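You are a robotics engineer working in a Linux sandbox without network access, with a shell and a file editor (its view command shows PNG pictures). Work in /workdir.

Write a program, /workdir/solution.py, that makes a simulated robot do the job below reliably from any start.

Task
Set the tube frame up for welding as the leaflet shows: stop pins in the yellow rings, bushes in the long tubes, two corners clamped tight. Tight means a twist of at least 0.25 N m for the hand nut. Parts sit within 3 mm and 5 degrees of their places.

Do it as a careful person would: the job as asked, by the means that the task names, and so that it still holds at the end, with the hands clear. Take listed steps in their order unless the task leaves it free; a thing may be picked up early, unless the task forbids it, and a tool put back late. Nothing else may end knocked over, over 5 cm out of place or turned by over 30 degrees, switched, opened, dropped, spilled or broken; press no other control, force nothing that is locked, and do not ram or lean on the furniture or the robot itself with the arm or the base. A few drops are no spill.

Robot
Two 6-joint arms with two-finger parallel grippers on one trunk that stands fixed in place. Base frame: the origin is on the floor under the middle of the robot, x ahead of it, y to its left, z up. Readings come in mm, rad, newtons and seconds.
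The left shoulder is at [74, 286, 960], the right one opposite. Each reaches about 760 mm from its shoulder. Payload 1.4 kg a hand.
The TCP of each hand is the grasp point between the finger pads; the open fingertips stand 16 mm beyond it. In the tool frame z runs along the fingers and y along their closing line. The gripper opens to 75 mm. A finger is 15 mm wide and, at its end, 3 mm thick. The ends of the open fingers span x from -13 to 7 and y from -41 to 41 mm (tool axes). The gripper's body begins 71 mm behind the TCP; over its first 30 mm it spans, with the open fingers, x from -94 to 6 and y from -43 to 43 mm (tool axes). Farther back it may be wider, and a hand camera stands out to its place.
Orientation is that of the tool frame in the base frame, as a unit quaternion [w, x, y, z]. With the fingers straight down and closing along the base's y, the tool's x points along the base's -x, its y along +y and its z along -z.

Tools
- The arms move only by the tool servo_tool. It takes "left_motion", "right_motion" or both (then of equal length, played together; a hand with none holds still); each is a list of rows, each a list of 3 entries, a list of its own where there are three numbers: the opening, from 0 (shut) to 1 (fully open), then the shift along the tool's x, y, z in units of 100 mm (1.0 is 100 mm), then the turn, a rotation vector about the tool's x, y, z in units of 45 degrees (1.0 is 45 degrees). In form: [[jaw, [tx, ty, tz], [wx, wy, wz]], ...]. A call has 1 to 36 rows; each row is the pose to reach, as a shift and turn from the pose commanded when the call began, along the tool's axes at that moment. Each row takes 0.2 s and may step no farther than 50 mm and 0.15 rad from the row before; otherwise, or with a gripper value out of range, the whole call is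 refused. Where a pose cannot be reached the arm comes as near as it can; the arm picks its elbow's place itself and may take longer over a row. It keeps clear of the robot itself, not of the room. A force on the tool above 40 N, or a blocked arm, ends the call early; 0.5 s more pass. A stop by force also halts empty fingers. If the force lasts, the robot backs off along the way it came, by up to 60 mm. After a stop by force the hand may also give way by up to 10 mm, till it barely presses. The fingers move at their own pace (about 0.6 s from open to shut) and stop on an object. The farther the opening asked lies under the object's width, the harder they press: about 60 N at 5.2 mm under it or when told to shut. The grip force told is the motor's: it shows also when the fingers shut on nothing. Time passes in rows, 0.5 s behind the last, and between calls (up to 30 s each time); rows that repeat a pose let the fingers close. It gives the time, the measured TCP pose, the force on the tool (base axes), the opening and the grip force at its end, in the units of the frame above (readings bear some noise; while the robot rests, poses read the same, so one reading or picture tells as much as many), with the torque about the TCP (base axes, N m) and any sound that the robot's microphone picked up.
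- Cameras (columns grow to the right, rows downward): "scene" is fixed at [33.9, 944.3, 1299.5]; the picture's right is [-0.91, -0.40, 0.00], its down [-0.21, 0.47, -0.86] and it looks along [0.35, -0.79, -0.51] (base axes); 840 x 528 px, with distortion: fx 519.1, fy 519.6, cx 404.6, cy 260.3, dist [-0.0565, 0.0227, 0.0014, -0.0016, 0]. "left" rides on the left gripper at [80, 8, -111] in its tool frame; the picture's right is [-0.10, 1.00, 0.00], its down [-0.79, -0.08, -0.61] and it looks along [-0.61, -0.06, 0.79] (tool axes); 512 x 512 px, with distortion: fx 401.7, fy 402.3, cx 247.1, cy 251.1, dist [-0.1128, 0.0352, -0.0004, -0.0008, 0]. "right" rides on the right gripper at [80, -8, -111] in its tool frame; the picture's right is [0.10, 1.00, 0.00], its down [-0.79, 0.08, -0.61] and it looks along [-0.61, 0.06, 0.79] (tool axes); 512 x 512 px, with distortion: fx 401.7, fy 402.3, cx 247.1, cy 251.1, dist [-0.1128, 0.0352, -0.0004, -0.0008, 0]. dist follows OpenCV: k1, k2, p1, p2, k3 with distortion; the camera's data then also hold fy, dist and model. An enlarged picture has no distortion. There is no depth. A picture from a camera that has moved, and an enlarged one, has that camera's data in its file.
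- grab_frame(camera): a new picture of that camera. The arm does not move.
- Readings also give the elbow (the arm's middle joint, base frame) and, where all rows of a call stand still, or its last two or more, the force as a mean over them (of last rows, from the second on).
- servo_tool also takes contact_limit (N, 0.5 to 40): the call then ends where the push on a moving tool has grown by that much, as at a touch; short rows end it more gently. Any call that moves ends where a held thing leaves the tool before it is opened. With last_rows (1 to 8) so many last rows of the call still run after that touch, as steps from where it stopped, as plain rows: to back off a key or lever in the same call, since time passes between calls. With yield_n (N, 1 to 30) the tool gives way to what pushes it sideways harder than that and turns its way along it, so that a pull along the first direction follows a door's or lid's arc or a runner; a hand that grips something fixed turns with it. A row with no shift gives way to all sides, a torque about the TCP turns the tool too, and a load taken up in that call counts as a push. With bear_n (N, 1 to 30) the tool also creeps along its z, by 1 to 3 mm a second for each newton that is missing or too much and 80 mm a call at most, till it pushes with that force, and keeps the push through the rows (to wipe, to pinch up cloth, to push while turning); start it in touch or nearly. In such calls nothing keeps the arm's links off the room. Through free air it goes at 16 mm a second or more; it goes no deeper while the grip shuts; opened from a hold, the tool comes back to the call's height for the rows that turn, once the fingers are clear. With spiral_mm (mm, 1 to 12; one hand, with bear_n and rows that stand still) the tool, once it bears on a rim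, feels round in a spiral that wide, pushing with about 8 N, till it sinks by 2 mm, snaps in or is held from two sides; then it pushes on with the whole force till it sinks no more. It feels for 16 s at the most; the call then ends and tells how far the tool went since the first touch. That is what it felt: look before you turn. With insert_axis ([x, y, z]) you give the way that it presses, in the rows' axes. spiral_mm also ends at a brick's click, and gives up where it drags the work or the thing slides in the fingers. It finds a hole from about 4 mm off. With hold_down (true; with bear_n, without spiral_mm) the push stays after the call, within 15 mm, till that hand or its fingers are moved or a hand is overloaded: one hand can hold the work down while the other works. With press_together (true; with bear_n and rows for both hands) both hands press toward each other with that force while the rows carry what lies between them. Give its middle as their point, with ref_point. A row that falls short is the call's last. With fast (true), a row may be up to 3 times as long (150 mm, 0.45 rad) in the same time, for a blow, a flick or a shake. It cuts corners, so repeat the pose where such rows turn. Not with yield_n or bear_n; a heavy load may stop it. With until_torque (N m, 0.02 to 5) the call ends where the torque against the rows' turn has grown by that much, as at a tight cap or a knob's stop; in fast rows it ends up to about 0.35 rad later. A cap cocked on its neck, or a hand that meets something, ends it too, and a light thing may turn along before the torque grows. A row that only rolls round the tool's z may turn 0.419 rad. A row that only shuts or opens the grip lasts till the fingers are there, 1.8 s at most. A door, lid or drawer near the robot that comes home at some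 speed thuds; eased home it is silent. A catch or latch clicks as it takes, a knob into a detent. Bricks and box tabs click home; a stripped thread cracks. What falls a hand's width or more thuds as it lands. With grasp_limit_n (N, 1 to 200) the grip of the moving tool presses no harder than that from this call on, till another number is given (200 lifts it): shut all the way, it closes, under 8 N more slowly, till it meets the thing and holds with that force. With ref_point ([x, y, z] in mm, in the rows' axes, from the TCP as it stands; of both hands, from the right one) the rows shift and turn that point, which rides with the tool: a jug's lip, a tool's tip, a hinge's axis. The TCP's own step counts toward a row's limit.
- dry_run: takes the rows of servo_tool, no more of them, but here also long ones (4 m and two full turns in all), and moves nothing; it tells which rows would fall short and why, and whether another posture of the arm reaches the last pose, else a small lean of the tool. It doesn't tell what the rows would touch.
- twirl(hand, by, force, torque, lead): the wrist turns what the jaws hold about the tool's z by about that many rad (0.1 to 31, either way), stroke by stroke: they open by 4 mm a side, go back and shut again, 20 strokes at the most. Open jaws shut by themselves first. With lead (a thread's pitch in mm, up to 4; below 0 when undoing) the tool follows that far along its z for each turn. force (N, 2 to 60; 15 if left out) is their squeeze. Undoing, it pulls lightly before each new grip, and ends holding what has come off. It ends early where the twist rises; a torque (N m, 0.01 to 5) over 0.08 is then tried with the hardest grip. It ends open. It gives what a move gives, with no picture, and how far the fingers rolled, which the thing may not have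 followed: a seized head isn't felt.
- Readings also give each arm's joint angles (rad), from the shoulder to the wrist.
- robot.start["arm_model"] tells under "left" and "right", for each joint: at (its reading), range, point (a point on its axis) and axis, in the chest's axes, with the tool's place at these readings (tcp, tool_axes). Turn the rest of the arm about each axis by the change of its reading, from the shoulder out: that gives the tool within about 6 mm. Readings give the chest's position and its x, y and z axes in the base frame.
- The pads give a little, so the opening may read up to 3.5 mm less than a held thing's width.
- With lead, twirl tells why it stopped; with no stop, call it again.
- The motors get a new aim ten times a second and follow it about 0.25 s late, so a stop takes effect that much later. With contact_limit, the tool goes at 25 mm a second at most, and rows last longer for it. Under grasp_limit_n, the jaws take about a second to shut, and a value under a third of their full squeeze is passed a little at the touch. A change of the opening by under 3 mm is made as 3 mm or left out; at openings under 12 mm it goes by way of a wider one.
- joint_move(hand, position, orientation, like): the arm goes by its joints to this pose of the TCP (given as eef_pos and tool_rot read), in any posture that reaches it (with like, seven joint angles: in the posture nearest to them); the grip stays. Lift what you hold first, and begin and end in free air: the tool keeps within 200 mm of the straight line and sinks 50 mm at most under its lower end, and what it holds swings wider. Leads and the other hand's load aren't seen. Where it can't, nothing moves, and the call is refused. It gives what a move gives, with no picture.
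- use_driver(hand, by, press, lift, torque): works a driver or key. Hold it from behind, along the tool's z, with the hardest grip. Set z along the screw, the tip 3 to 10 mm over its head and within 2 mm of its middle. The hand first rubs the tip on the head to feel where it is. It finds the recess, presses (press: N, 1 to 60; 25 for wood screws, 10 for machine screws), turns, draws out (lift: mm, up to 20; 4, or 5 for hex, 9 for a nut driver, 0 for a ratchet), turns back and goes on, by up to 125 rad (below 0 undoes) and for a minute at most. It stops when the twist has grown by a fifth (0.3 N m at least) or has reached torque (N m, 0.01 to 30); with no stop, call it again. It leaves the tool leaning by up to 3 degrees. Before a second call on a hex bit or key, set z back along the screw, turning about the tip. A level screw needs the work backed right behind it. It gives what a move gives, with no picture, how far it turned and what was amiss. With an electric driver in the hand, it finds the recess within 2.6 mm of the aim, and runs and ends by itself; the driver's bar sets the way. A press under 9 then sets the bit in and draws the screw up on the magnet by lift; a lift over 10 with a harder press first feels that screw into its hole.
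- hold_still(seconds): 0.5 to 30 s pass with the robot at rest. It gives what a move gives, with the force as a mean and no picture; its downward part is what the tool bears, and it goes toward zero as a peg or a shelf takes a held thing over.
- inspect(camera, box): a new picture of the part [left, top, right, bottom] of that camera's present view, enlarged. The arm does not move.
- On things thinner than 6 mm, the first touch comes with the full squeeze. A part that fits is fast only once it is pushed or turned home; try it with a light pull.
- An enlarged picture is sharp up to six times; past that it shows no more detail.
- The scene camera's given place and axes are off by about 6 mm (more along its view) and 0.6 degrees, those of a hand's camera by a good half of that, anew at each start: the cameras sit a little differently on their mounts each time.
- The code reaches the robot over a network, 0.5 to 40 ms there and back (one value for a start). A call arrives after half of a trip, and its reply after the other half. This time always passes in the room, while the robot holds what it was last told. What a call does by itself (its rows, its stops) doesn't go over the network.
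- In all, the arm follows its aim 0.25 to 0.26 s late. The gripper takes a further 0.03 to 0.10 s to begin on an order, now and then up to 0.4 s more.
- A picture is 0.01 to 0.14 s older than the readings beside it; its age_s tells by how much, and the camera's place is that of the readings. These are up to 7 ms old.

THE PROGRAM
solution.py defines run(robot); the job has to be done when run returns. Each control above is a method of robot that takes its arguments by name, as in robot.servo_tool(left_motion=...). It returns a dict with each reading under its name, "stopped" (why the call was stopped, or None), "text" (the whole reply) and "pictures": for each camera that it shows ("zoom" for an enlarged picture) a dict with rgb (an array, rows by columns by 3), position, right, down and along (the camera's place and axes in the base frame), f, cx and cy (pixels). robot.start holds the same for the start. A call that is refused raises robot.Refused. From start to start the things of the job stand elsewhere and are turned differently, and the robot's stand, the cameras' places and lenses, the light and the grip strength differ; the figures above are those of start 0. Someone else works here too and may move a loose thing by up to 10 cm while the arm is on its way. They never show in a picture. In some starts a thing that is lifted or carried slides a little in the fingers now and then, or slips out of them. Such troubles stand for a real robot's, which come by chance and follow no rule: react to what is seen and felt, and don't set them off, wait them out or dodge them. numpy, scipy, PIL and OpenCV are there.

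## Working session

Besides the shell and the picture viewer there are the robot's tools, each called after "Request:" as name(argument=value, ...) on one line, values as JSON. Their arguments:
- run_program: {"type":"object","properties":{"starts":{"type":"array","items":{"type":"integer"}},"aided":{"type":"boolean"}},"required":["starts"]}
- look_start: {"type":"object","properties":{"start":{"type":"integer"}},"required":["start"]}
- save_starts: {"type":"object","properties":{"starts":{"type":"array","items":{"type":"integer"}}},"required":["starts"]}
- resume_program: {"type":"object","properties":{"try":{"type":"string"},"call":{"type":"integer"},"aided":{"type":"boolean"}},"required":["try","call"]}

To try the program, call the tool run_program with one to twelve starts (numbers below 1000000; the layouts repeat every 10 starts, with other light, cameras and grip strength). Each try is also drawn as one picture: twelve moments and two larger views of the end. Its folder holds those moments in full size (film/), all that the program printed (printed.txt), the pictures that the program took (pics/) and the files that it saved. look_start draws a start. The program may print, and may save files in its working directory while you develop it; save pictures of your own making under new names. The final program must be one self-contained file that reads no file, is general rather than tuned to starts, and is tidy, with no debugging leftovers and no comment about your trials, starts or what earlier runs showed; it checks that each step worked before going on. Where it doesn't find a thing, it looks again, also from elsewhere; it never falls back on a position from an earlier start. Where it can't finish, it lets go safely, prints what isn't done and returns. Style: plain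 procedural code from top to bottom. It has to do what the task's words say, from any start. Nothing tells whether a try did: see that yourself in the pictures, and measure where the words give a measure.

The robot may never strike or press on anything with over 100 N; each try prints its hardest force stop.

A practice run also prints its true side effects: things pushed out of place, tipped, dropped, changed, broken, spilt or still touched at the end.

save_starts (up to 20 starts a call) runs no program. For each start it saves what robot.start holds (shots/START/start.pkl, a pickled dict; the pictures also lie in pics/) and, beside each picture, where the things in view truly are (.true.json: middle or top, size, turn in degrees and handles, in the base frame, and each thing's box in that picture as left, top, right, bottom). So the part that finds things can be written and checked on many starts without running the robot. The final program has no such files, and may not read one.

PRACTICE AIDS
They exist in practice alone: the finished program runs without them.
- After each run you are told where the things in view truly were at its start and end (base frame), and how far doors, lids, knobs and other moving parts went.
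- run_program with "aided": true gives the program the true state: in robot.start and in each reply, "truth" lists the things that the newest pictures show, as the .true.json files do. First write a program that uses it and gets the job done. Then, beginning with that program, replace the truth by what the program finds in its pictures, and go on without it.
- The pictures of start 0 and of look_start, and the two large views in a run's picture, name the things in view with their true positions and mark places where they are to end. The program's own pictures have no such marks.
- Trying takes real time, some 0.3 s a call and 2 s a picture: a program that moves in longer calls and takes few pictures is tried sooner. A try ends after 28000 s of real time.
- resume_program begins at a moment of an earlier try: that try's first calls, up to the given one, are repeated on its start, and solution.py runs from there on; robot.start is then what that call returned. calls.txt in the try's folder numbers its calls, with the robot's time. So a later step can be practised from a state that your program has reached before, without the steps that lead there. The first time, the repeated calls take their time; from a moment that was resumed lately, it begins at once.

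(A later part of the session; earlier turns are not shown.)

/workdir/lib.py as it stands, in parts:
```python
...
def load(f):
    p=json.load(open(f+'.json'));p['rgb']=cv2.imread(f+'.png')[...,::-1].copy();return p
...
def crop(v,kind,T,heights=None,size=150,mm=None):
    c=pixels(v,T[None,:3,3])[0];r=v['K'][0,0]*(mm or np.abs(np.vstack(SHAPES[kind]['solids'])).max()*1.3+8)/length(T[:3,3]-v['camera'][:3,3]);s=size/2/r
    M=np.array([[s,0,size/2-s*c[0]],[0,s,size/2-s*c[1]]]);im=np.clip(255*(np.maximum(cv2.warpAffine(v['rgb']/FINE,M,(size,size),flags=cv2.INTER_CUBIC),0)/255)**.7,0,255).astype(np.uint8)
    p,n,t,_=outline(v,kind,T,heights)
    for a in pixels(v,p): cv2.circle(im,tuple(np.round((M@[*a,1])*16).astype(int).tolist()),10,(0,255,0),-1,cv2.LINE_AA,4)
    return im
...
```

View /tmp/m.png

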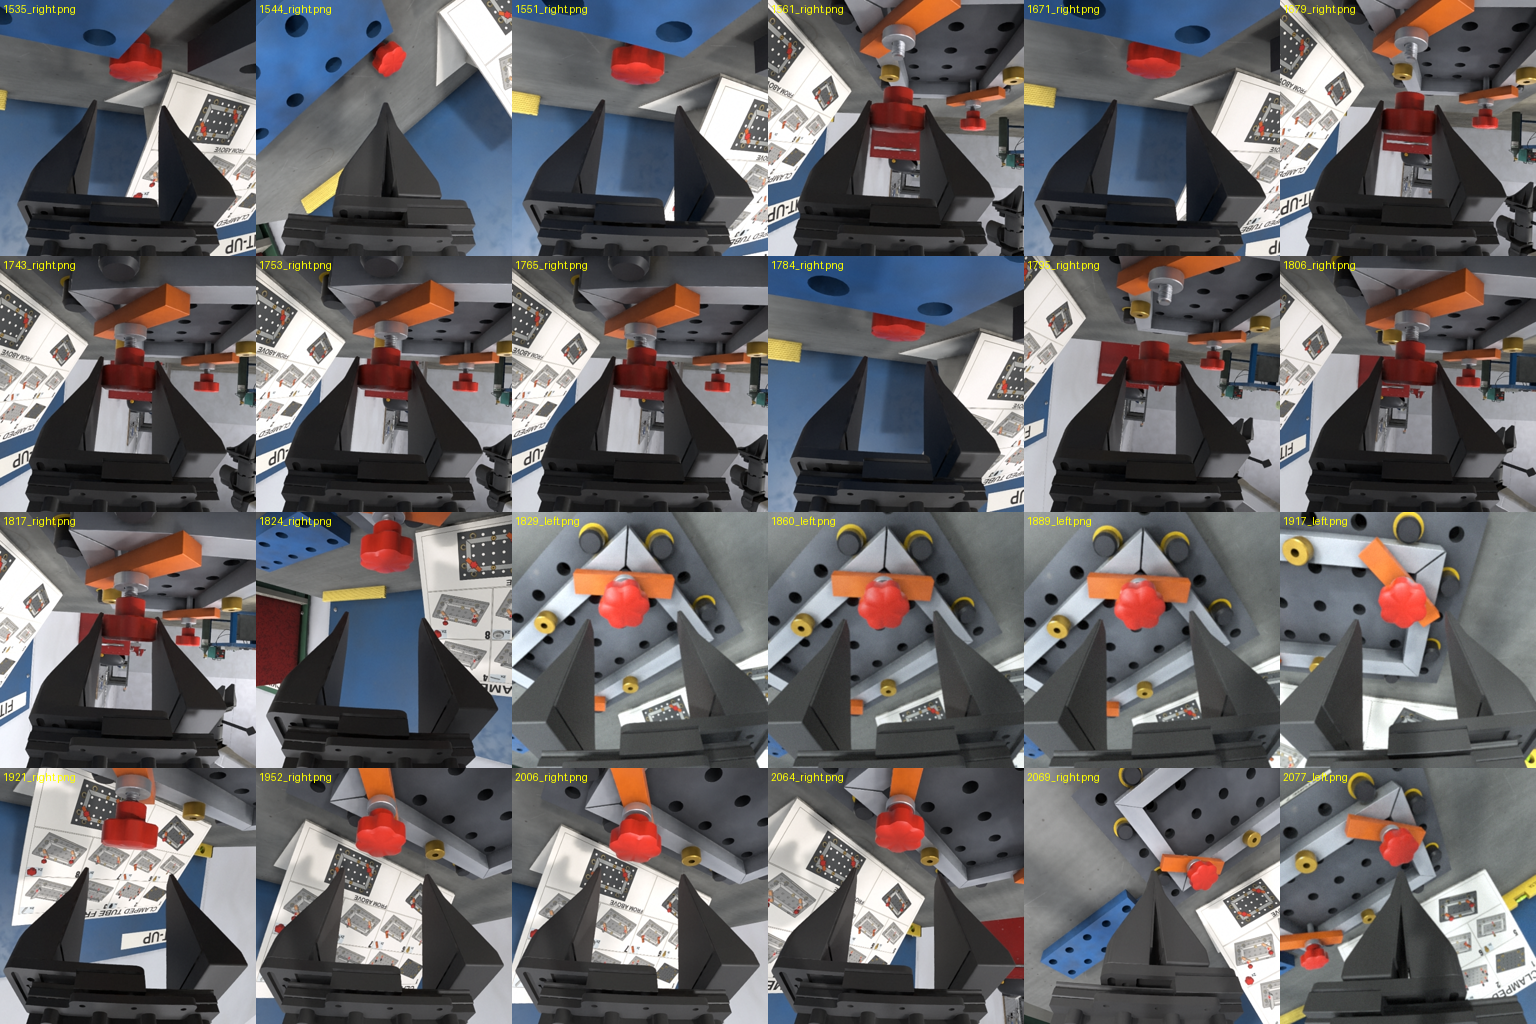

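```bash
cd /workdir; sed -n 944,1181p solution.py; sed -n 1236,1318p solution.py
```

```text
# ---------------------------------------------------------------- choosing grasps

# Width between the fingers, height of the fingertips in the part's frame, and places along the part.
GRIPS = {'pin': (24, 2.0, [0]), 'bush': (24, 6.5, [0]), 'washer': (26, -3.0, [0]), 'nut': (38.5, -7.0, [0]),
         'bar': (22, -4.5, [0, 15, -15, 32, -32]), 'short tube': (25, -8.5, [0, 15, -15, 30, -30]),
         'long tube': (25, -8.5, [0, 15, -15, 30, -30, 50, -50, 70, -70])}
# From roomy to tight: how far each finger opens, the margin kept round it, and the cost.
ROOMS = [(8, 7, 0.0), (5, 4, 0.5), (3, 2, 2.0)]
HOLES = {'washer': 10.4, 'bar': 11.2, 'long tube': 16}
PAD, TIP = 10 * Z, 14 * Z
BODY = np.vstack([box(np.linspace(-95, 8, 7), np.linspace(-43, 43, 6), (-70, -93)),
                  box((30, 55), (-12, 12), (-118,)), box((79, 103), (-20, 0, 20), (-113, -137))]
                 + [circle(32, z, 8) - 44 * X for z in (-120, -150, -180)])


def finger_section(z):
    return [np.interp(-z, -FINGER[:, 0], FINGER[:, column]) for column in (1, 2)]


def finger_points(width, gap):
    """Points on the fingers round a part of this width, out to where they stand when each is open by the gap."""
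    rows = []
    for z in (16, 12, 8, 1, -6, -14, -23, -32, -43, -55, -68):
        back, thick = finger_section(z)
        sides = np.linspace(1, gap + thick, int((gap + thick) / 12) + 2) + width / 2
        rows.append(box(np.linspace(back, 7, int((7 - back) / 12) + 2), np.r_[sides, -sides], (z,)))
    return np.vstack(rows)


def span_of(kind):
    """For long parts, the distance from the middle at which a wrong turn is reckoned."""
    return 0.45 * radius_of(kind) if radius_of(kind) > 40 else 0


def is_toppled(T):
    return abs(T[..., 2, 2]) < 0.9


def is_lying(kind, T):
    """Whether the part is a round one that lies on its side."""
    return not span_of(kind) and is_toppled(T)


def part_points(kind):
    """Points all over the part's surface."""
    corners = np.vstack(SHAPES[kind]['solids'])
    if len(corners) > 8:
        return corners[::4]
    return np.linspace(corners[corners[:, 0] > 0], corners[corners[:, 0] > 0] * [-1, 1, 1], 25).reshape(-1, 3)


def overlap(heights, tools, points, margins):
    """How far each tool pose has to rise for the points to keep their margins above the heights."""
    points = carry(tools, points)
    return (height_at(heights, points) + margins - points[..., 2]).max(-1)


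def surroundings(without=()):
    heights = height_map(STATE['things'], without)
    return {margin: widen(heights, margin) for margin in (0, 2, 4, 7, 12)}


def room_for(tools, width, maps):
    """For each tool pose the first of ROOMS that the hand has there, or their number for none."""
    rooms = np.full(len(tools), len(ROOMS))
    for index, (gap, margin, _) in list(enumerate(ROOMS))[::-1]:
        tried = np.flatnonzero(rooms == index + 1)
        fingers = finger_points(width, gap)
        clear = overlap(maps[margin], tools[tried], fingers, 1 + (16 - fingers[:, 2]) * margin / 100) < 0
        clear &= overlap(maps[12 if margin > 2 else 7], tools[tried], BODY, 2 + margin) < 0
        rooms[tried[clear]] = index
    return rooms


def rough_grasps(kind):
    """Grasps of a round part that lies on its side, aslant or end to end. They turn it in the fingers by an unknown
    amount, so they serve only to fetch it to a handier place."""
    lying, head = spin(X, SHAPES[kind]['rests'][1][0] * DEG), {'pin': 8, 'bush': 12, 'nut': 4}[kind]
    leans = [-35, -28, -20, -10, 5, 20, 30, 36, 42, 48, 54]
    for degrees, lean in itertools.product([0, 22, 45, 68, 112, 135, 158], leans):
        for yaw in np.array([degrees, degrees + 180]) * DEG:
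            tool = downward(carry(lying, [head * np.sin(yaw) ** 2 * Z])[0] * [1, 1, 0], yaw, lean * DEG) @ shift(-PAD)
            width = 2 * abs(carry(inverse(tool) @ lying, part_points(kind))[:, 1]).max()
            yield inverse(lying) @ tool, 1 + np.sin(2 * yaw) ** 2, 4 * round(width / 4), True


def plain_grasps(kind, lowest):
    """Grasps from above, leaning along the part's x, whose fingertips reach down to this height in its frame."""
    width, _, places = GRIPS[kind]
    leans = np.r_[-180:-145:10, -145:-30:5, -30:35:10, 35:57:3, 60:125:10, 125:150:5, 150:180:10]
    leans = leans if kind in ('pin', 'bush', 'nut') else leans[abs(leans) < 60]
    pad = np.array([-2 if kind == 'nut' else 0, 0, 10])
    tips = np.array([(7, 0, 16), (-5, 0, 16), (-13, 0, 9), (-20, 0, 1)]) - pad
    for yaw, place, lean in itertools.product([0, np.pi][:1 + ('tube' in kind)], places, leans * DEG):
        slope = np.clip(lean, -0.8, 0.8)
        depth = (tips @ [np.sin(slope), 0, np.cos(slope)]).max()
        height = lowest + depth if abs(lean) < 2.1 else min(lowest + depth, SHAPES[kind]['rests'][0][1] - depth - 3)
        yield (downward([place, 0, height], yaw, lean) @ shift(-pad),
               (place / 30) ** 2 + 0.3 * ('shank' in SHAPES[kind] and lean < 0.1), width, False)


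def edge_grasps(kind):
    """Shallow grasps of a long part that lies on its side. They serve only to roll it back."""
    for roll, (tool, cost, _, _) in itertools.product((-90, 90), plain_grasps(kind, 1)):
        if cost < 0.3 and tool[2, 2] < -0.75:
            yield spin(X, roll * DEG) @ tool, cost, 2 * SHAPES[kind]['rests'][0][1], True


@functools.lru_cache(None)
def grasps_of(kind, toppled=False):
    """Tool poses in the part's frame, with what each costs, its width and whether it is a rough one."""
    grasps = list(plain_grasps(kind, GRIPS[kind][1]))
    if toppled and kind != 'washer':
        grasps += edge_grasps(kind) if span_of(kind) else rough_grasps(kind)
    return np.array(grasps, [('tool', float, (4, 4)), ('cost', float), ('width', float), ('rough', bool)])


def stances(kind, T, rolls=(0, 6, -6, 12, -12, 18, -18, 24, -24)):
    """Poses in which the part may be taken from T or left there, and what each costs. A long one may be rolled
    about a lower edge by these degrees."""
    period = SHAPES[kind]['period']
    if period < 180:
        return T @ spin(Z, np.arange(0, 360, 10) * DEG), np.zeros(36)
    starts, rolled = (T @ spin(Z, np.arange(0, 360, period) * DEG))[:, None], spin(X, np.array(rolls) * DEG)
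    edges = box((0,), (-1, 1), (-1, 1)) * [0, GRIPS[kind][0] / 2, SHAPES[kind]['rests'][0][1]]
    edges = edges[carry(starts @ rolled, edges)[..., 2].argmin(-1)]
    poses = starts @ shift(edges) @ rolled @ shift(-edges)
    return poses.reshape(-1, 4, 4), np.tile(np.minimum(np.abs(rolls), 24) / 7, len(poses))


def strokes_from(free):
    """For poses at steps of 10 degrees round a circle: how many degrees the hand can turn on clockwise from each."""
    return 10 * np.cumprod([np.roll(free, steps, 0) for steps in range(20)], 0)[1:].sum(0)


def chances(kind, poses, costs, grasps, maps):
    """For each hand and grasp: the least cost of holding the part in one of the poses, that pose and the room."""
    tools = poses[:, None] @ grasps['tool']
    costs = costs[:, None] + (np.arccos(np.clip(-tools[..., 2, 2], -1, 1)) / (40 * DEG)) ** 2
    if is_lying(kind, poses[0]):
        costs = costs + (tools[..., 2, 1] / 0.25) ** 2
    tried = costs < 7
    tried[:, grasps['rough']] &= is_toppled(poses)[:, None]
    if not span_of(kind):
        tried[1:, grasps['rough']] = False
    totals, rooms = np.full((2,) + costs.shape, np.inf), np.full(costs.shape, len(ROOMS))
    for total, hand in zip(totals, SIDE):
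        total[tried] = costs[tried] + np.maximum(strain(hand, tools[tried]), strain(hand, shift(45 * Z) @ tools[tried]))
    for width in set(grasps['width']):
        tried = np.isfinite(totals).any(0) & (grasps['width'] == width)
        if tried.any():
            rooms[tried] = room_for(tools[tried], width, maps)
    totals += np.array([cost for _, _, cost in ROOMS] + [np.inf])[rooms]
    if kind == 'nut' and poses[0, 2, 3] > STUD_TOP:
        strokes = np.array([strokes_from(np.isfinite(total)) for total in totals])
        totals += np.where(strokes < 90, np.inf, (170 - strokes).clip(0) / 30)
    best = totals.argmin(1)
    return totals.min(1), poses[best], rooms[best, np.arange(len(grasps))]


def on_table(place, margin):
    """Whether the place lies within the margin of the rectangle in which things of the job have been seen."""
    return (STATE['table'][0] - margin < place).all() and (place < STATE['table'][1] + margin).all()


def resting_places(thing, maps):
    """Free places where the part can be put down on its way: plain holes, the plate's top and the table."""
    kind, shape, places = thing['kind'], SHAPES[thing['kind']], []
    rests, flat = shape['rests'][:1 if span_of(kind) or thing['T'][2, 2] > 0.9 else 2], -widen(-maps[0], 4)
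    if thing['T'][2, 2] < -0.9:
        rests = [rests[0], (90, GRIPS[kind][0] / 2)]
    if 'shank' in shape:
        places = [shift(hole + (rests[0][1] - shape['shank']) * Z) for hole in GRID[~RINGED]
                  if height_at(maps[12], hole + circle(12, 0, 8)).max() < 1]
        rests = rests[1:]
    for (roll, middle), x, y in itertools.product(rests, range(-175, 176, 50), range(-475, 476, 50)):
        support = height_at(maps[0], np.array([x, y]))
        if support in (TABLE, 0) and on_table([x, y], 0):
            for yaw in range(0, 360 if roll else shape['period'] if span_of(kind) else 1, 30):
                T = shift([x, y, support + middle]) @ spin(Z, yaw * DEG) @ spin(X, roll * DEG)
                points = carry(T, part_points(kind))
                if height_at(maps[12], points).max() <= support <= height_at(flat, points).min():
                    places.append(T)
    return places


def ways_to_take(kind, T, grasps, maps):
    """Like chances, for a part that lies at T. A standing nut's lobes have to face the pads in pairs."""
    poses, costs = stances(kind, T)
    if kind == 'nut':
        costs = costs + np.array([0, 1.5, np.inf, 0.5 if is_lying(kind, T) else np.inf, np.inf, 1.5] * 6)
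    totals, poses, rooms = chances(kind, poses, 1.5 * costs, grasps, maps)
    return totals + grasps['cost'], poses, rooms


def plan_move(thing, goals, thorough):
    """The first move on the cheapest way of the part to one of the goals, or None. After setbacks the costs are
    shaken, so that another grasp gets its turn."""
    kind, maps = thing['kind'], surroundings([thing])
    grasps = grasps_of(kind, thorough and is_toppled(thing['T']))
    grasps = grasps[~grasps['rough'] | np.isfinite(ways_to_take(kind, thing['T'], grasps, maps)[0]).any(0)]
    take, taken, take_rooms = ways_to_take(kind, thing['T'], grasps, maps)
    take = take + STATE['dice'].uniform(0, np.clip(STATE['setbacks'] - 1, 0, 7), take.shape)
    places = list(goals)
    options = [chances(kind, *stances(kind, T), grasps, maps) for T in places]
    leave = np.array([option[0] for option in options])
    if thorough and np.isfinite(take).any() and (take + leave).min() > 3.5:
        places += resting_places(thing, maps)
        rolls = (0, 35, -35) if grasps['rough'].any() else (0,)
        options += [chances(kind, *stances(kind, T, rolls), grasps, maps) for T in places[len(goals):]]
        at = np.array([option[0] for option in options])
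        leave = np.concatenate([leave, np.inf + at[len(goals):]])
        for _ in range(3):
            onward = 2.5 + (at + grasps['cost'] + leave.min(0)).min((1, 2))
            leave[len(goals):] = (at + onward[:, None, None])[len(goals):]
    detours = np.array([length(T[:3, 3] - thing['T'][:3, 3]) / 2000 for T in places])
    totals = take + leave + detours[:, None, None]
    place, side, grasp = np.unravel_index(totals.argmin(), totals.shape)
    if not np.isfinite(totals.min()):
        return None
    _, left, leave_rooms = options[place]
    return dict(thing=thing, cost=totals.min(), take=take[side, grasp], hand=list(SIDE)[side], grasp=grasps[grasp],
                final=place < len(goals), place=places[place], taken=taken[side, grasp], left=left[side, grasp],
                gaps=[ROOMS[rooms[side, grasp]][0] for rooms in (take_rooms, leave_rooms)])


def plan_nudge(thing):
    """The grasp by which a long part on the plate is best slid into its place, or None."""
    kind, grasps = thing['kind'], grasps_of(thing['kind'])
    poses, costs = stances(kind, thing['T'])
    take, taken, rooms = chances(kind, poses, 4 * costs, grasps, surroundings([thing]))
    take = take + 0.1 * grasps['cost'] + 0.3 * np.array([[STATE[hand]['parked']] for hand in SIDE])
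    side, grasp = np.unravel_index(take.argmin(), take.shape)
    if np.isfinite(take.min()):
        return dict(thing=thing, hand=list(SIDE)[side], grasp=grasps[grasp], taken=taken[side, grasp],
                    gaps=[ROOMS[rooms[side, grasp]][0]])




def ease_of(kind, poses, maps):
    """What it costs to grasp the part after a push through these poses; None if it cannot be pushed there."""
    if np.ptp(height_at(maps[0], carry(poses, part_points(kind)))) < 2 and on_table(poses[-1, :2, 3], 20):
        return ways_to_take(kind, poses[-1], grasps_of(kind, is_toppled(poses[-1])), maps)[0].min()


def outlook(thing, maps):
    """A map of what it costs to push the part on, round all that is in the way, to where it can be grasped."""
    T, costs = thing['T'], np.full(CELLS, 99, np.float32)
    for pose in shift(square(280, 40)) @ T:
        ease = ease_of(thing['kind'], pose[None], maps)
        if ease is not None and ease < 10:
            cv2.circle(costs, (pose[:2, 3] - CORNER).astype(int).tolist(), 5, float(ease), -1)
    cells = np.dstack(np.meshgrid(np.arange(CELLS[1]), np.arange(CELLS[0]))) + CORNER
    far = np.min([length(cells - arm_base(hand, STATE[hand]['errors'])[:2, 3]) for hand in SIDE], 0)
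    free = (maps[12] == height_at(maps[0], T[:3, 3])) & (maps[0] == maps[12])
    for _ in range(100):
        costs = np.where(free, np.minimum(costs, 0.4 - widen(-costs, 5)), 99).astype(np.float32)
    return costs + (far - 660).clip(0) / 10


def pushes(thing, maps):
    """The free ways in which the part can be pushed over what it rests on. Gives for each direction and point of its
    edge, or its hole, the depths for the fingers, and the distances with what the push and a grasp after it cost."""
    kind, T, later = thing['kind'], thing['T'], outlook(thing, maps)
    surface, axis = carry(T, part_points(kind)), T[:3, 2] * is_lying(kind, T) + T[:3, 0] * bool(span_of(kind))
    deepest = min(np.ptp(surface[:, 2]), 24 if is_lying(kind, T) else 14)
    depths = {deepest, min(deepest, 8), 3 if np.ptp(surface[:, 2]) < 15 else 8}
    holds = [(hooked, along, depths) for along in {0, 1.7 * span_of(kind), -1.7 * span_of(kind)}]
    holds += [(nested, 0, [HOLES[kind] / 3.6])] if kind in HOLES and abs(T[2, 2]) > 0.9 else []
    for (hold, along, depths), degrees in itertools.product(holds, range(0, 360, 10)):
        way, ends, costs = spin(Z, degrees * DEG)[:3, 0], {}, []
        middle = T[:3, 3] + (along + 8 * is_lying(kind, T)) * axis
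        behind = ((middle - surface) @ way)[abs((surface - middle) @ np.cross(Z, way)) < 13].max() * (hold is hooked)
        touch = np.r_[(middle - behind * way)[:2], surface[:, 2].max()]
        for distance in (25, 45, 65, 90, 120):
            poses = drawn(T, touch, distance * way)
            ease = None if poses is None else ease_of(kind, poses, maps)
            if ease is None:
                break
            costs.append(min(ease, 5 + height_at(later, poses[-1, :3, 3])))
            been = sum(length(start - poses[-1, :3, 3]) < 18 for start, _, _ in STATE['drags'])
            ends[distance] = 0.7 * costs[-1] + 0.3 * (costs[-2] if distance > 25 else costs[-1] + 3) + distance / 90 \
                + 0.5 * (along != 0) + 2 * been + 5 * abs(axis @ way * np.cross(axis, way)[2]) * (hold is hooked)
        for depth in depths if ends else []:
            failed = sum(length(start - T[:3, 3]) < 12 and (way @ former > 0.8) + 0.5 * (depth == deep)
                         for start, former, deep in STATE['drags'])
            yield hold, way, touch, depth, {distance: cost + 2 * failed + (deepest - depth) / 8 * (hold is hooked)
                                            for distance, cost in ends.items()}


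def plan_drag(thing):
    """How to hook the shut fingers behind a part that cannot be grasped, or into its hole, and draw it to a better
    place; or None. The hand may come more upright on the way."""
    T, maps, whole, best = thing['T'], surroundings([thing]), surroundings(), dict(cost=np.inf)
    every = box(range(0, 360, 10), np.r_[0:55:5, 55:73:2.5], range(-120, 121, 15)) * DEG
    shares = np.linspace(0, 1, 4)[:, None, None]
    options = sorted(pushes(thing, maps), key=lambda option: min(option[-1].values()))
    for hand in SIDE:
        angles = every[np.isfinite(strain(hand, shift(T[:3, 3] + 30 * Z) @ slanted(every)))]
        for hold, way, touch, depth, ends in options if len(angles) else []:
            if min(ends.values()) > best['cost']:
                break
            places, risk = hold(angles, way, depth)
            tools = shift(touch + places) @ slanted(angles)
            costs = angles[:, 1] ** 2 + risk + touch_costs(hand, tools, whole if hold is hooked else maps) \
                + strain(hand, shift(35 * Z) @ tools)
            some = np.repeat(np.argsort(costs)[:min(40, np.isfinite(costs).sum())], 2)
            rising = np.resize([0, 0.3 * DEG * (hold is hooked)], len(some))
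            for distance in ends if len(some) else []:
                tips = carry(tools[some], [TIP])[:, 0] + shares * (distance + 7) * way
                strokes = shift(tips) @ slanted(angles[some] - shares * np.outer(rising * distance, Y)) @ shift(-TIP)
                totals = ends[distance] + costs[some] + 0.5 * (rising > 0) \
                    + touch_costs(hand, shift(2 * Z) @ strokes[1:], maps).mean(0)
                if totals.min() < best['cost']:
                    best = dict(thing=thing, cost=totals.min(), hand=hand, stroke=strokes[:, totals.argmin()],
                                touch=touch, way=distance * way, depth=depth,
                                borne=depth < 5 or touch[2] - depth < height_at(maps[0], touch) + 2)
    return best if best['cost'] < np.inf else None
```

```bash
cd /workdir; cat v.sh; grep -n "DBG" src/p7*.py src/p8*.py src/p9*.py | cut -c1-230 | head -50; ls src
```

```text
#!/bin/bash
# v.sh run start lo hi [exclude-regex]
awk -v lo=$3 -v hi=$4 '/^\[/{c=substr($1,2)+0; if(c>=lo&&c<=hi){$2="";$3="";print}}' /workdir/runs/$(printf %03d $1)_start$2/log.txt | grep -v -E "checkpoint|${5:-zzzz}" | sed 's/np.float64//; s/\([0-9]\.[0-9][0-9]\)[0-9]*/\1/g; s/[a-z]* joints allow a turn[^|]*//' | tr -s ' ' | cut -c1-${6:-140}
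src/p7_move.py:43:    log_move(hand, commands, reply)  # DBG
src/p7_move.py:90:        say('  settled', (lag - lag.clip(arm['leads'][1], arm['leads'][0])) / DEG, (arm['read'] - before) / DEG)  # DBG
src/p7_move.py:167:        say('  trim', miss, (arm['command'] - arm['read']) / DEG)  # DBG
src/p7_move.py:190:        say('  shove', miss[:2], angle / DEG, force, twist, (arm['command'] - q) / DEG, gap_to(hand, goal, point)[2])  # DBG
src/p8_look.py:12:    log_view(view)  # DBG
src/p8_look.py:19:    before = view['camera']  # DBG
src/p8_look.py:21:    if sighting: say('sight', step_of(mount(hand) @ inverse(before) @ view['camera'] @ inverse(mount(hand))) / [1, 1, 1, DEG, DEG, DEG])  # DBG
src/p8_look.py:107:        say(hand, len(STATE[hand]['sightings']), calibrate(hand), STATE[hand]['errors'][0] / DEG, STATE[hand]['errors'][4, :3])  # DBG
src/p8_look.py:161:            say('GONE', kind, T[:3, 3])  # DBG
src/p8_look.py:165:    say('REVIEWED', len(views), {kind: missing(kind) for kind in kinds}, [(t['kind'], round(t['score'], 2), t['T'][:3, 3].round(), t['T'][:3, 2].round(2)) for t in STATE['things'][-1:]])  # DBG
src/p9_job.py:33:    say('seen', thing['kind'], score, step_of(inverse(former) @ T)[3:] / DEG, T[:3, 3] - former[:3, 3])  # DBG
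src/p9_job.py:79:    say('closed', arm['width'], off(hand, tool))  # DBG
src/p9_job.py:103:    say('  wanted', way[:2], angle / DEG)  # DBG
src/p9_job.py:124:    say('grip', match(view, kind, T, heights)[0], score, step_of(inverse(frame) @ fit @ inverse(T) @ frame)[[0, 1, 2, 4]] / [1, 1, 1, DEG])  # DBG
src/p9_job.py:154:    before = off(hand, tool, foot)  # DBG
src/p9_job.py:157:    say('  dip', before[:3], off(hand, tool, foot), (arm['command'] - arm['read']) / DEG)  # DBG
src/p9_job.py:177:        say('  pushed', off(hand, tool, foot), (STATE[hand]['command'] - STATE[hand]['read']) / DEG)  # DBG
src/p9_job.py:183:            say('  PLUMB', off(hand, tool, foot), (STATE[hand]['command'] - STATE[hand]['read']) / DEG)  # DBG
src/p9_job.py:203:    say('  started', angle / DEG, (tool @ arm['grip'])[:3, 3] - middle, (arm['command'] - arm['read']) / DEG, arm['torque'])  # DBG
src/p9_job.py:205:    say('  pulled', off(hand, tool), (arm['command'] - arm['read']) / DEG)  # DBG
src/p9_job.py:234:        say('  MISS', attempt, miss[:2], shown[2] - target[2], 'news', news)  # DBG
src/p9_job.py:299:    say('PUT', kind, score, step_of(inverse(thing['T']) @ T)[3:] / DEG, T[:3, 3] - thing['T'][:3, 3])  # DBG
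src/p9_job.py:317:    say('  touch', off(hand, stroke[0], TIP), (STATE[hand]['command'] - STATE[hand]['read']) / DEG)  # DBG
src/p9_job.py:322:    say('  drawn', gap_to(hand, stroke[-1], TIP), (STATE[hand]['command'] - STATE[hand]['read']) / DEG)  # DBG
src/p9_job.py:327:    say('  DRAGGED', *[np.r_[t['T'][:3, 3], yaw_of(t['T']) / DEG, t['T'][:3, 2]] for t in STATE['things'][-1:] + [dict(T=end)]])  # DBG
src/p9_job.py:353:    say('NUT', hand, score, fit[:3, 3], nut['T'][2, 3], (yaw_of(fit) - yaw_of(nut['T'])) / DEG % 60)  # DBG
src/p9_job.py:368:            say('  twist', degrees, step_of(tool_now(hand) @ inverse(tool))[5] / DEG, (arm['command'] - arm['read']) / DEG, arm['torque'])  # DBG
src/p9_job.py:392:        say('  stroke', arm['width'], (yaw - last) / DEG, arm['lost'], arm['torque'], (tool_now(hand) @ inverse(grasp))[:3, 3] - middle)  # DBG
src/p9_job.py:469:    for thing in things: say('INSPECT', thing['kind'], thing['score'], thing['T'][:3, 3], yaw_of(thing['T']) / DEG, *misplacement(thing))  # DBG
src/p9_job.py:496:                say('NUDGE', thing['kind'], move['hand'], move['grasp']['tool'][:3, 3], move['gaps'])  # DBG
src/p9_job.py:512:    checkpoint(kind)  # DBG
src/p9_job.py:523:        say('DRAG', kind, plan['thing']['T'][:3, 3], plan['thing']['T'][:3, 2], plan['hand'], plan['cost'], plan['ease'], plan['depth'], plan['way'], plan['angles'])  # DBG
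src/p9_job.py:527:        say('MOVE', kind, move['thing']['T'][:3, 3], move['place'][:2, 3], describe(move))  # DBG
src/p9_job.py:534:        say('SEARCH', kind, [thing['T'][:3, 3] for thing in loose])  # DBG
src/p9_job.py:582:            checkpoint(kind)  # DBG
src/p9_job.py:590:            checkpoint('nut')  # DBG
src/p9_job.py:620:            if not isinstance(mishap, (RuntimeError, STATE['robot'].Refused)): say('MISHAP BUG', traceback.format_exc())  # DBG
src/p9_job.py:621:            say('MISHAP', mishap)  # DBG
p0_head.py
p1_arm.py
p2_shapes.py
p3_see.py
p4_fit.py
p5_search.py
p6_plan.py
p7_move.py
p8_look.py
p9_job.py
```

```bash
cd /workdir; for d in runs/036_* runs/037_*; do echo "$d $(grep -c -i 'thread' $d/printed.txt) $(grep -c 'would not go' $d/printed.txt)"; done; grep -i -B3 -A1 'thread' runs/037_start129/printed.txt | cut -c1-220 | head -40
```

```text
runs/036_start110 0 0
runs/036_start111 0 0
runs/036_start112 0 0
runs/036_start113 0 0
runs/036_start114 0 0
runs/036_start115 0 0
runs/036_start116 0 0
runs/036_start117 0 0
runs/036_start118 0 0
runs/036_start119 0 0
runs/036_start120 0 0
runs/036_start121 0 0
runs/037_start122 0 0
runs/037_start123 0 0
runs/037_start124 0 0
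runs/037_start125 0 0
runs/037_start126 0 0
runs/037_start127 0 0
runs/037_start128 0 0
runs/037_start129 0 0
runs/037_start130 0 0
runs/037_start131 0 0
runs/037_start132 0 0
runs/037_start133 0 0
```

```bash
cd /workdir; for d in runs/03[3-7]_*; do echo "$d started:$(grep -c ' started' $d/log.txt) wouldnot:$(grep -c 'would not go' $d/log.txt) $(grep ' started' $d/log.txt | awk '{printf "%d ", $5}')"; done; grep -E 'MOVE nut|started|pulled|MISHAP' runs/037_start129/log.txt | cut -c1-260; grep -n "def checkpoint" -A32 src/*.py | cut -c1-200; grep -n "def describe" -A10 src/*.py dev*.py 2>/dev/null| cut -c1-200; cat build.py
```

```text
runs/033_start97 started:0 wouldnot:0 
runs/034_start100 started:2 wouldnot:0 -170 -120 
runs/034_start101 started:2 wouldnot:0 -170 -170 
runs/034_start102 started:2 wouldnot:0 -170 -100 
runs/034_start103 started:2 wouldnot:0 -170 -120 
runs/034_start104 started:2 wouldnot:0 -170 -90 
runs/034_start105 started:0 wouldnot:0 
runs/034_start106 started:2 wouldnot:0 -170 -110 
runs/034_start107 started:2 wouldnot:0 -170 -170 
runs/034_start108 started:2 wouldnot:0 -170 -110 
runs/034_start109 started:2 wouldnot:0 -170 -110 
runs/035_start105 started:0 wouldnot:0 
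runs/036_start110 started:2 wouldnot:0 -170 -100 
runs/036_start111 started:2 wouldnot:0 -170 -170 
runs/036_start112 started:2 wouldnot:0 -170 -100 
runs/036_start113 started:2 wouldnot:0 -170 -120 
runs/036_start114 started:2 wouldnot:0 -170 -90 
runs/036_start115 started:2 wouldnot:0 -170 -140 
runs/036_start116 started:2 wouldnot:0 -170 -110 
runs/036_start117 started:2 wouldnot:0 -170 -170 
runs/036_start118 started:2 wouldnot:0 -170 -110 
runs/036_start119 started:2 wouldnot:0 -170 -110 
runs/036_start120 started:2 wouldnot:0 -170 -100 
runs/036_start121 started:2 wouldnot:0 -170 -170 
runs/037_start122 started:2 wouldnot:0 -170 -90 
runs/037_start123 started:2 wouldnot:0 -170 -120 
runs/037_start124 started:2 wouldnot:0 -170 -90 
runs/037_start125 started:2 wouldnot:0 -170 -140 
runs/037_start126 started:2 wouldnot:0 -170 -110 
runs/037_start127 started:2 wouldnot:0 -170 -170 
runs/037_start128 started:2 wouldnot:0 -170 -110 
runs/037_start129 started:2 wouldnot:0 -170 -120 
runs/037_start130 started:2 wouldnot:0 -170 -100 
runs/037_start131 started:2 wouldnot:0 -170 -170 
runs/037_start132 started:0 wouldnot:0 
runs/037_start133 started:2 wouldnot:0 -170 -120 
[698 1126s 49:22] MOVE nut [ -90.79 -320.71  -19.  ] [-175. -125.] right 2.6 [0/0>0/0 gaps [8, 8]]
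[715 1152s 49:51] MOVE nut [-174.36 -123.89  -19.  ] [-50. 100.] left 0.1 [0/0>0/0 gaps [8, 8]]
[735 1196s 50:40]   started -170.0 [ 0.32  0.37 -0.51] [-0.15 -0.11 -0.72  0.56  0.21  0.04] [ 0.01  0.   -0.02]
[736 1198s 50:42]   pulled [ 0.98 -1.22  1.64  0.37 -0.27  0.07] [-0.14 -2.04 -2.87  3.18  0.03 -0.  ]
[759 1249s 51:51] MOVE nut [ 185.24 -192.09  -16.9 ] [ -25. -225.] right 11.3 [49/-10>20/0 gaps [5, 8]] ROUGH 48
[774 1284s 52:27] MISHAP a nut is not where it was left
[784 1303s 53:03] MOVE nut [ -19.32 -223.52  -14.7 ] [  50. -100.] right 5.2 [-40/0>50/0 gaps [8, 8]]
[800 1350s 53:58]   started -120.0 [ 1.1  -2.58 -0.63] [ 0.06 -0.15  0.15 -0.23 -0.48 -0.28] [ 0.03 -0.08 -0.03]
[801 1352s 54:01]   pulled [-0.81 -0.21  0.8   0.36  1.24  0.01] [ 0.2  -1.06 -2.33  2.47  0.43 -0.87]
import sys,glob
s=''.join(open(f).read() for f in sorted(glob.glob('/workdir/src/p*.py')))
if sys.argv[1:]==['final']: s=''.join(l for l in s.splitlines(True) if not l.rstrip().endswith('# DBG'))
else:
    s+=open('/workdir/dbg.py').read()
    for f in sys.argv[1:]: s+=open(f).read()
open('/workdir/solution.py','w').write(s);compile(s,'solution.py','exec');print(len(s.splitlines()),'lines')
```

```bash
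cd /workdir; python3 - <<'E'
from PIL import Image, ImageDraw
keep=[847,856,868,883,913,993,1753,1795,1806,1817]
W=380
im=Image.new('RGB',(W*5,W*2))
for i,k in enumerate(keep):
    a=Image.open(f'runs/038_start139/pics/{k}_right.png').convert('RGB').crop((160,60,380,280)).resize((W,W),Image.LANCZOS)
    ImageDraw.Draw(a).text((3,3),str(k),fill=(255,255,0))
    im.paste(a,(i%5*W,i//5*W))
im.save('/tmp/m.png')
import json,numpy as np
for k in keep:
    j=json.load(open(f'runs/038_start139/pics/{k}_right.json'))
    print(k,{a:np.round(j[a],2).tolist() for a in ('position','along','right')})
E
cat dbg.py | head -90
```

```text
847 {'position': [550.6, -181.8, 903.8], 'along': [0.17, 0.98, -0.06], 'right': [-0.98, 0.16, -0.14]}
856 {'position': [544.4, -192.0, 869.4], 'along': [0.21, 0.98, -0.01], 'right': [-0.97, 0.21, -0.13]}
868 {'position': [546.8, -191.0, 869.5], 'along': [0.2, 0.98, -0.01], 'right': [-0.97, 0.2, -0.13]}
883 {'position': [548.8, -191.5, 870.9], 'along': [0.2, 0.98, -0.02], 'right': [-0.97, 0.2, -0.13]}
913 {'position': [546.6, -189.3, 870.8], 'along': [0.2, 0.98, -0.02], 'right': [-0.97, 0.19, -0.12]}
993 {'position': [548.9, -189.3, 870.7], 'along': [0.2, 0.98, -0.01], 'right': [-0.97, 0.19, -0.14]}
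1753 {'position': [550.1, -192.2, 865.6], 'along': [0.2, 0.98, -0.0], 'right': [-0.97, 0.2, -0.13]}
1795 {'position': [578.7, -181.5, 898.5], 'along': [0.0, 1.0, 0.01], 'right': [-0.99, 0.01, -0.17]}
1806 {'position': [573.0, -183.9, 869.1], 'along': [0.03, 1.0, -0.01], 'right': [-0.99, 0.03, -0.12]}
1817 {'position': [572.2, -187.0, 868.4], 'along': [0.04, 1.0, -0.02], 'right': [-0.99, 0.03, -0.13]}


# ---- development only
import pickle, time, os, traceback
np.set_printoptions(precision=2, suppress=True, linewidth=200)
LOG = dict(moves=[], views=[], calls=0, t=0, pics=0)
def say(*a):
    with open('log.txt', 'a') as f: print('[%d %.0fs %s]' % (LOG['calls'], LOG['t'], time.strftime('%M:%S')), *[round(float(x), 2) if isinstance(x, (float, np.floating)) else x for x in a], file=f)
def log_move(hand, commands, reply):
    a = STATE[hand]
    LOG['moves'].append(dict(hand=hand, call=LOG['calls'], before=a['command'], commands=commands, read=a['read'], held=a['held'] and a['held']['kind'], force=reply[hand + '_wrist_force'], torque=reply[hand + '_ft_torque'], width=a['width'], jaw=a['jaw'], stopped=reply['stopped'], t=reply['t']))
    if reply['stopped'] or 'short' in reply['text'] or 'heard' in reply['text'] or 'sound' in reply['text']: say('REPLY', ' | '.join(l for l in reply['text'].split('\n') if not l.startswith(('left_', 'right_', 'chest', 't:')))[:400])
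def log_view(view):
    view['call'] = LOG['calls']; LOG['views'].append(view)
    if len(LOG['views']) > 2: LOG['views'][-3] = light(LOG['views'][-3])
def light(view):
    return {k: v for k, v in view.items() if k not in ('rgb', 'frame', 'free')}
def checkpoint(tag):
    S = {k: v for k, v in STATE.items() if k not in ('robot', 'views')}
    pickle.dump(S, open('state_%04d.pkl' % LOG['calls'], 'wb')); say('checkpoint', tag)
    flush()
def flush():
    pickle.dump(dict(moves=LOG['moves'], views=[light(v) for v in LOG['views']]), open('log.pkl', 'wb'))
def off(hand, tool, point=10 * Z):
    T = tool_now(hand); d = carry(T, [point])[0] - carry(tool, [point])[0]
    x = tool[:3, 1] * [1, 1, 0]; x /= length(x)
    return np.r_[d @ np.cross(x, Z), d @ x, d[2], step_of(inverse(tool) @ T)[3:] / DEG]
def describe(m):
    f = lambda T: '%d/%d' % (np.degrees(np.arccos(np.clip(-(T @ m['grasp']['tool'])[2, 2], -1, 1))) * -np.sign((T @ m['grasp']['tool'])[2, 0] + 1e-6), np.degrees(np.arcsin(np.clip((T @ m['grasp']['tool'])[2, 1], -1, 1))))
    return '%s %.1f [%s>%s gaps %s]' % (m['hand'], m['cost'], f(m['taken']), f(m['left']), m['gaps']) + ' ROUGH %d' % m['grasp']['width'] * int(m['grasp']['rough'])
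def resume(robot, path, calls):
    STATE.update(pickle.load(open(path, 'rb'))); STATE['robot'] = robot; LOG['calls'] = calls; note(robot.start)
T0 = time.time(); CAP = [6000, 1900]
class Counted:
    def __init__(self, robot): self.r = robot; self.start = robot.start; self.Refused = robot.Refused
    def __getattr__(self, name):
        def call(**k):
            if os.path.exists('/workdir/STOP') or os.path.exists('STOP') or time.time() - T0 > CAP[0] or LOG['calls'] > CAP[1]: raise KeyboardInterrupt('cap')
            r = getattr(self.r, name)(**k); LOG['calls'] += 1; LOG['t'] = r.get('t', LOG['t']); LOG['last'] = r
            return r
        return call
_run = run
def run(robot):
    try: _run(Counted(robot))
    except BaseException: say(traceback.format_exc()); print(traceback.format_exc()[-600:])
    checkpoint('end')
    import resource; say('memory', resource.getrusage(0).ru_maxrss // 1000, 'cpu', time.process_time(), 'real', time.time() - T0)
```

View /tmp/m.png

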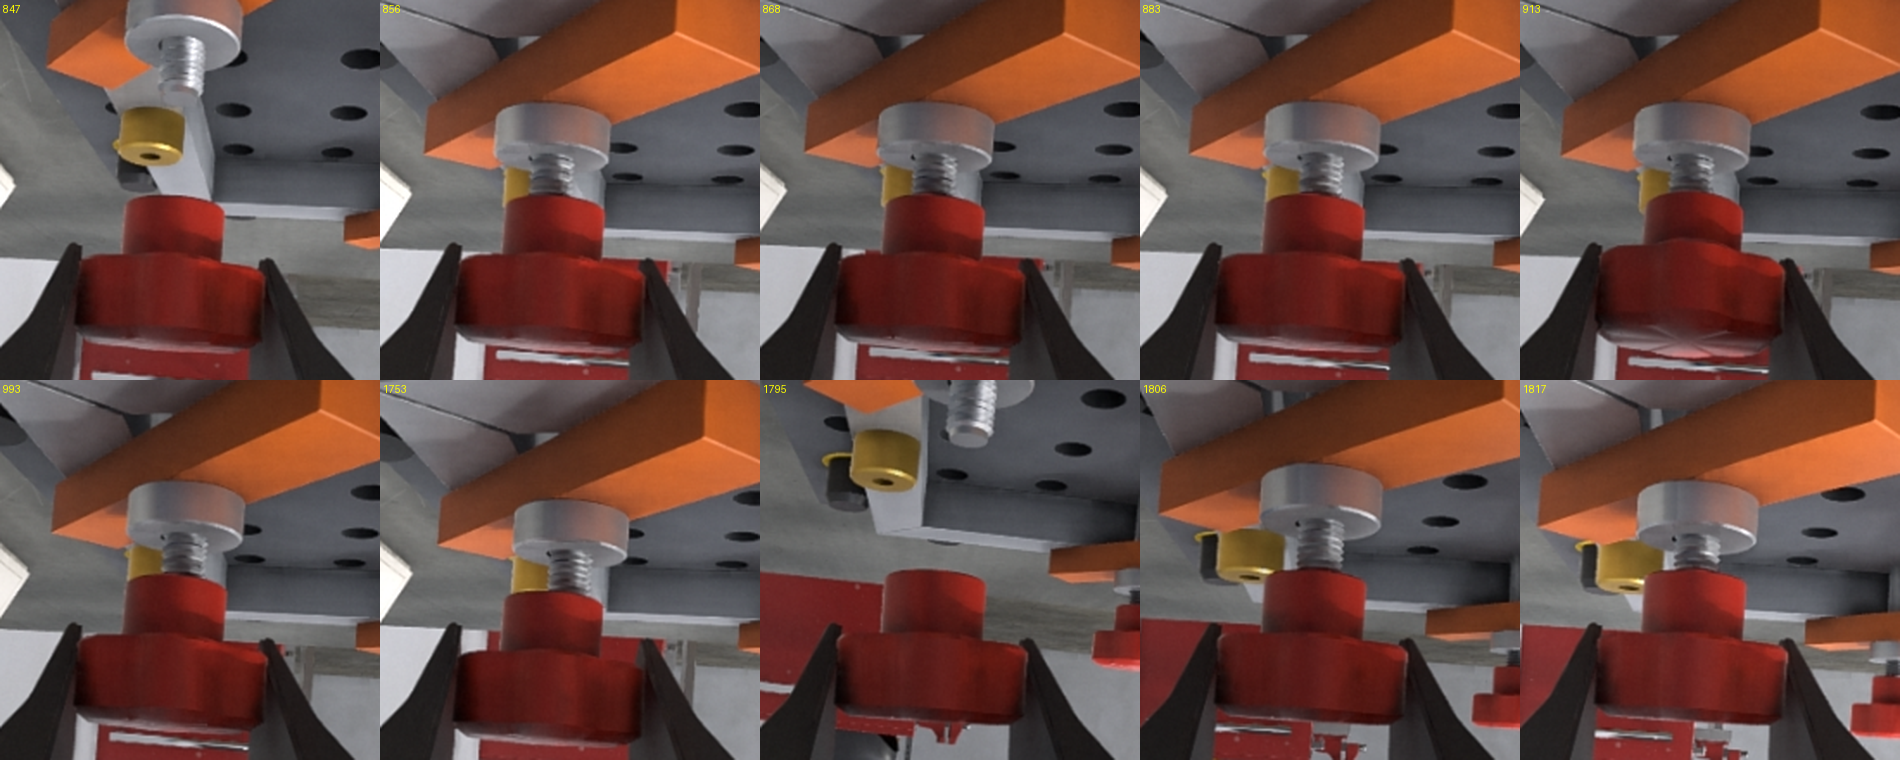

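```bash
cd /workdir; sed -n 1778,1876p solution.py; ls runs/037_start129/pics | grep png | sort -n | awk -F_ '$1>800 && $1<860' | tr '\n' ' '; for s in 114 119 124 129 112 122; do grep -E 'MOVE nut|started|MISS|grip' runs/03[67]_start$s/log.txt | tail -5 | cut -c1-170; echo; done
```

```text
def sight_part(hand, thing):
    """Look at a part from close by. Gives what takes its former pose to the present one, as the arm sees it. The
    hand's shadow can hide a dark part, so a faint outline will do for one that other views have found here again."""
    view, former = look(hand), thing['T']
    score, T = spot_again(view, thing)
    if score < 0.5:
        T = former
    fixed = thing['placed'] or thing['kind'] == 'bar' and length((STUDS - former[:3, 3])[:, :2]).min() < 5
    if fixed:
        T = T @ shift((inverse(T) @ former)[0, 3] * X)
    thing['T'] = T
    least = 0.15 if times_missed(former) and not span_of(thing['kind']) else 0.5
    gone = not fixed and (score < least or ends_fit([view], thing) < 0.65)
    thing['T'] = shift((former[2, 3] - T[2, 3]) * Z) @ T
    if gone:
        STATE['empty'].append(former[:3, 3])
        raise RuntimeError(f"a {thing['kind']} is not where it should be")
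    return as_arm_sees(view) @ T @ inverse(former)


def centred(grip, grasp):
    """The part's pose in the tool's frame once the fingers have squared it between them as the grasp has it."""
    grip = turn(np.cross(grip[:3, :3] @ grasp[:3, 1], Y)) @ grip
    grip[1, 3] = inverse(grasp)[1, 3]
    return grip


def bear(hand, share):
    """Let the command lead by what this share of the held part's weight will bend the joints; below 0, no longer."""
    arm = STATE[hand]
    weight = share * WEIGHTS[arm['held']['kind']] * Z
    arm['leads'] = arm['leads'] + pressing(hand, [arm['read']], arm['grip'][:3, 3], weight) - arm['read']


def close_on(move):
    """Look at the part once more and grasp it."""
    hand, thing, kind, gap = move['hand'], move['thing'], move['thing']['kind'], move['gaps'][0]
    arm, (grasp, _, width, rough) = STATE[hand], move['grasp']
    opening = width + 2 * gap
    travel(hand, hover(hand, move['taken'] @ grasp, np.vstack([BODY, finger_points(opening, 0)]), 40), opening)
    taken = sight_part(hand, thing) @ move['taken']
    tool = taken @ grasp
    if not in_reach(hand, tool):
        raise RuntimeError(f'a {kind} is out of reach for this grasp')
    approach(hand, shift(27 * Z) @ tool, PAD, (gap / 3, 4), span_of(kind) / 2)
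    glide(hand, [tool])
    if gap_to(hand, tool, PAD)[2] < -8:
        raise RuntimeError(f'the fingers did not get down beside a {kind}')
    trim(hand, tool, PAD, (1.6, 1), span_of(kind))
    set_jaw(hand, 0)
    least, most = min(13 if rough else 99, width - 4.5), width + (4.5 if rough or kind == 'nut' else 2)
    if arm['width'] < 5:
        STATE['empty'].append(thing['T'][:3, 3])
    if not least < arm['width'] < most:
        raise RuntimeError(f'the fingers did not close on a {kind}')
    arm['grip'] = centred(inverse(tool_now(hand)) @ taken, grasp)


def take(move):
    hand, thing = move['hand'], move['thing']
    close_on(move)
    STATE[hand]['held'], thing['placed'] = thing, False
    bear(hand, 1)
    rise(hand, 40)


def nudge(move):
    """Grasp a long part where it lies and slide it into its place."""
    hand, thing, kind = move['hand'], move['thing'], move['thing']['kind']
    former, goal = thing['T'], nearest_goal(thing)
    way, angle = (goal - former)[:3, 3] * [1, 1, 0], turn_to(kind, former, goal)
    close_on(move)
    tool, middle = tool_now(hand), STATE[hand]['grip'][:3, 3]
    shove(hand, shift(way) @ about(carry(tool, [middle])[0], angle) @ tool, middle, span_of(kind), WEIGHTS[kind])
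    thing['T'] = goal
    relax(hand)
    set_jaw(hand, GRIPS[kind][0] + 2 * move['gaps'][0])
    rise(hand, 45)


def feel_grip(hand, view):
    """Correct the held part's pose in the hand by the view, and give how well it then fits. That it has slid or
    turned between the pads is believed only if that fits much better."""
    arm = STATE[hand]
    kind, tool = arm['held']['kind'], view['camera'] @ inverse(mount(hand))
    T, frame, heights = tool @ arm['grip'], tool @ shift(PAD), height_map(STATE['things'], [arm['held']])
    spread = np.array([1, 0.25, 1, 0.002, 0.02 if span_of(kind) else 0.004, 0.003])
    fits = [(0, refine([view], kind, T, frame, spread, heights))]
    for drop, pitch in itertools.product((0, 4, 8), (0, -0.1, 0.1) if span_of(kind) else (0,)):
        slid = shift(-drop * Z) @ frame @ spin(Y, pitch) @ inverse(frame) @ T
        fits.append((0.15, refine([view], kind, slid, frame, [2, 0.25, 2, 0.002, 0.04, 0.003], heights, (8, 5, 3, 2))))
    score, fit = max([(match(view, kind, one, heights)[0] - malus, one) for malus, one in fits],
                     key=lambda found: found[0])
    if score > 0.5:
        arm['grip'] = inverse(tool) @ fit
    return score

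801_right.png 810_right.png 812_right.png 814_right.png 816_right.png 823_right.png 830_right.png 834_right.png 837_right.png 840_right.png 842_right.png 849_right.png 854_right.png [773 1202s 55:17] MOVE nut [ -25.63 -224.23  -19.  ] [  50. -100.] right 4.6 [37/0>38/0 gaps [8, 8]]
[781 1217s 55:47] grip 0.68 0.71 [ 0.86 -0.14 -1.6  -0.22]
[786 1222s 56:01] grip 0.69 0.7 [ 0.28 -0.19 -0.38 -0.08]
[786 1222s 56:01]   MISS 0 [-0.33 -0.7 ] -2.41 news [-0.26  0.16 -0.5 ]
[788 1228s 56:16]   started -90.0 [-0.27 -0.7  -0.11] [ 0.04 -0.44  0.39 -0.49 -0.12  0.07] [ 0.04 -0.02  0.02]

[795 1227s 54:47] MOVE nut [ 183.89 -190.91  -19.  ] [  50. -100.] right 4.9 [46/0>47/0 gaps [8, 8]]
[805 1246s 55:20] grip 0.25 0.54 [ 0.65 -0.04  0.93 -0.18]
[810 1250s 55:32] grip 0.52 0.53 [-0.11  0.02  0.39 -0.14]
[810 1250s 55:32]   MISS 0 [-0.12 -0.2 ] -3.09 news [-0.2  0.2 -0.5]
[812 1258s 55:52]   started -110.0 [-0.21 -0.38 -0.07] [ 0.03  0.09 -0.48  0.29 -0.24  0.06] [ 0.04 -0.04  0.06]

[804 1239s 49:47] MOVE nut [ -24.85 -226.59  -19.  ] [  50. -100.] right 4.6 [37/0>38/0 gaps [8, 8]]
[813 1255s 50:06] grip 0.61 0.64 [ 0.1  -0.19 -0.78 -0.21]
[818 1260s 50:13] grip 0.66 0.68 [ 0.49 -0.04 -0.84 -0.16]
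[818 1260s 50:13]   MISS 0 [-0.19 -0.38] -2.52 news [ 0.41 -0.21 -0.5 ]
[820 1267s 50:21]   started -90.0 [-0.67  1.14  0.75] [-0.05  0.09 -0.07 -0.34 -0.25 -0.15] [-0.12  0.11 -0.05]

[784 1303s 53:03] MOVE nut [ -19.32 -223.52  -14.7 ] [  50. -100.] right 5.2 [-40/0>50/0 gaps [8, 8]]
[793 1337s 53:38] grip 0.53 0.53 [ 0.32  0.08 -0.13 -0.07]
[798 1341s 53:45] grip 0.56 0.57 [ 0.08  0.21  0.03 -0.08]
[798 1341s 53:45]   MISS 0 [0.1 1.9] -2.95 news [ 0.01  0.34 -0.5 ]
[800 1350s 53:58]   started -120.0 [ 1.1  -2.58 -0.63] [ 0.06 -0.15  0.15 -0.23 -0.48 -0.28] [ 0.03 -0.08 -0.03]

[803 1302s 59:57] MOVE nut [-178.59 -343.71  -19.  ] [  50. -100.] right 4.6 [38/0>38/0 gaps [8, 8]]
[813 1327s 00:55] grip 0.7 0.7 [ 0.79  0.11 -0.9  -0.13]
[818 1332s 01:07] grip 0.74 0.79 [ 0.51 -0.22 -0.89 -0.2 ]
[818 1332s 01:07]   MISS 0 [-0.49 -1.14] -1.96 news [-0.2  -0.03 -0.5 ]
[820 1340s 01:24]   started -100.0 [ 0.82  3.66 -0.08] [-0.21 -0.75  1.4  -1.28 -0.17 -0.13] [ 0.06  0.04 -0.03]

[907 1430s 53:47] MOVE nut [-179.03 -343.07  -19.  ] [  50. -100.] right 4.6 [37/0>38/0 gaps [8, 8]]
[917 1456s 54:12] grip 0.65 0.65 [-0.05  0.05 -0.04 -0.04]
[923 1461s 54:19] grip 0.69 0.72 [ 0.5  -0.12 -0.76 -0.17]
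[923 1461s 54:19]   MISS 0 [-0.35 -1.58] -2.02 news [-0.21  0.07 -0.5 ]
[925 1468s 54:28]   started -90.0 [-0.73  2.2  -0.21] [-0.18 -0.2   0.61 -0.72 -0.41 -0.22] [-0.06  0.07 -0.01]
```

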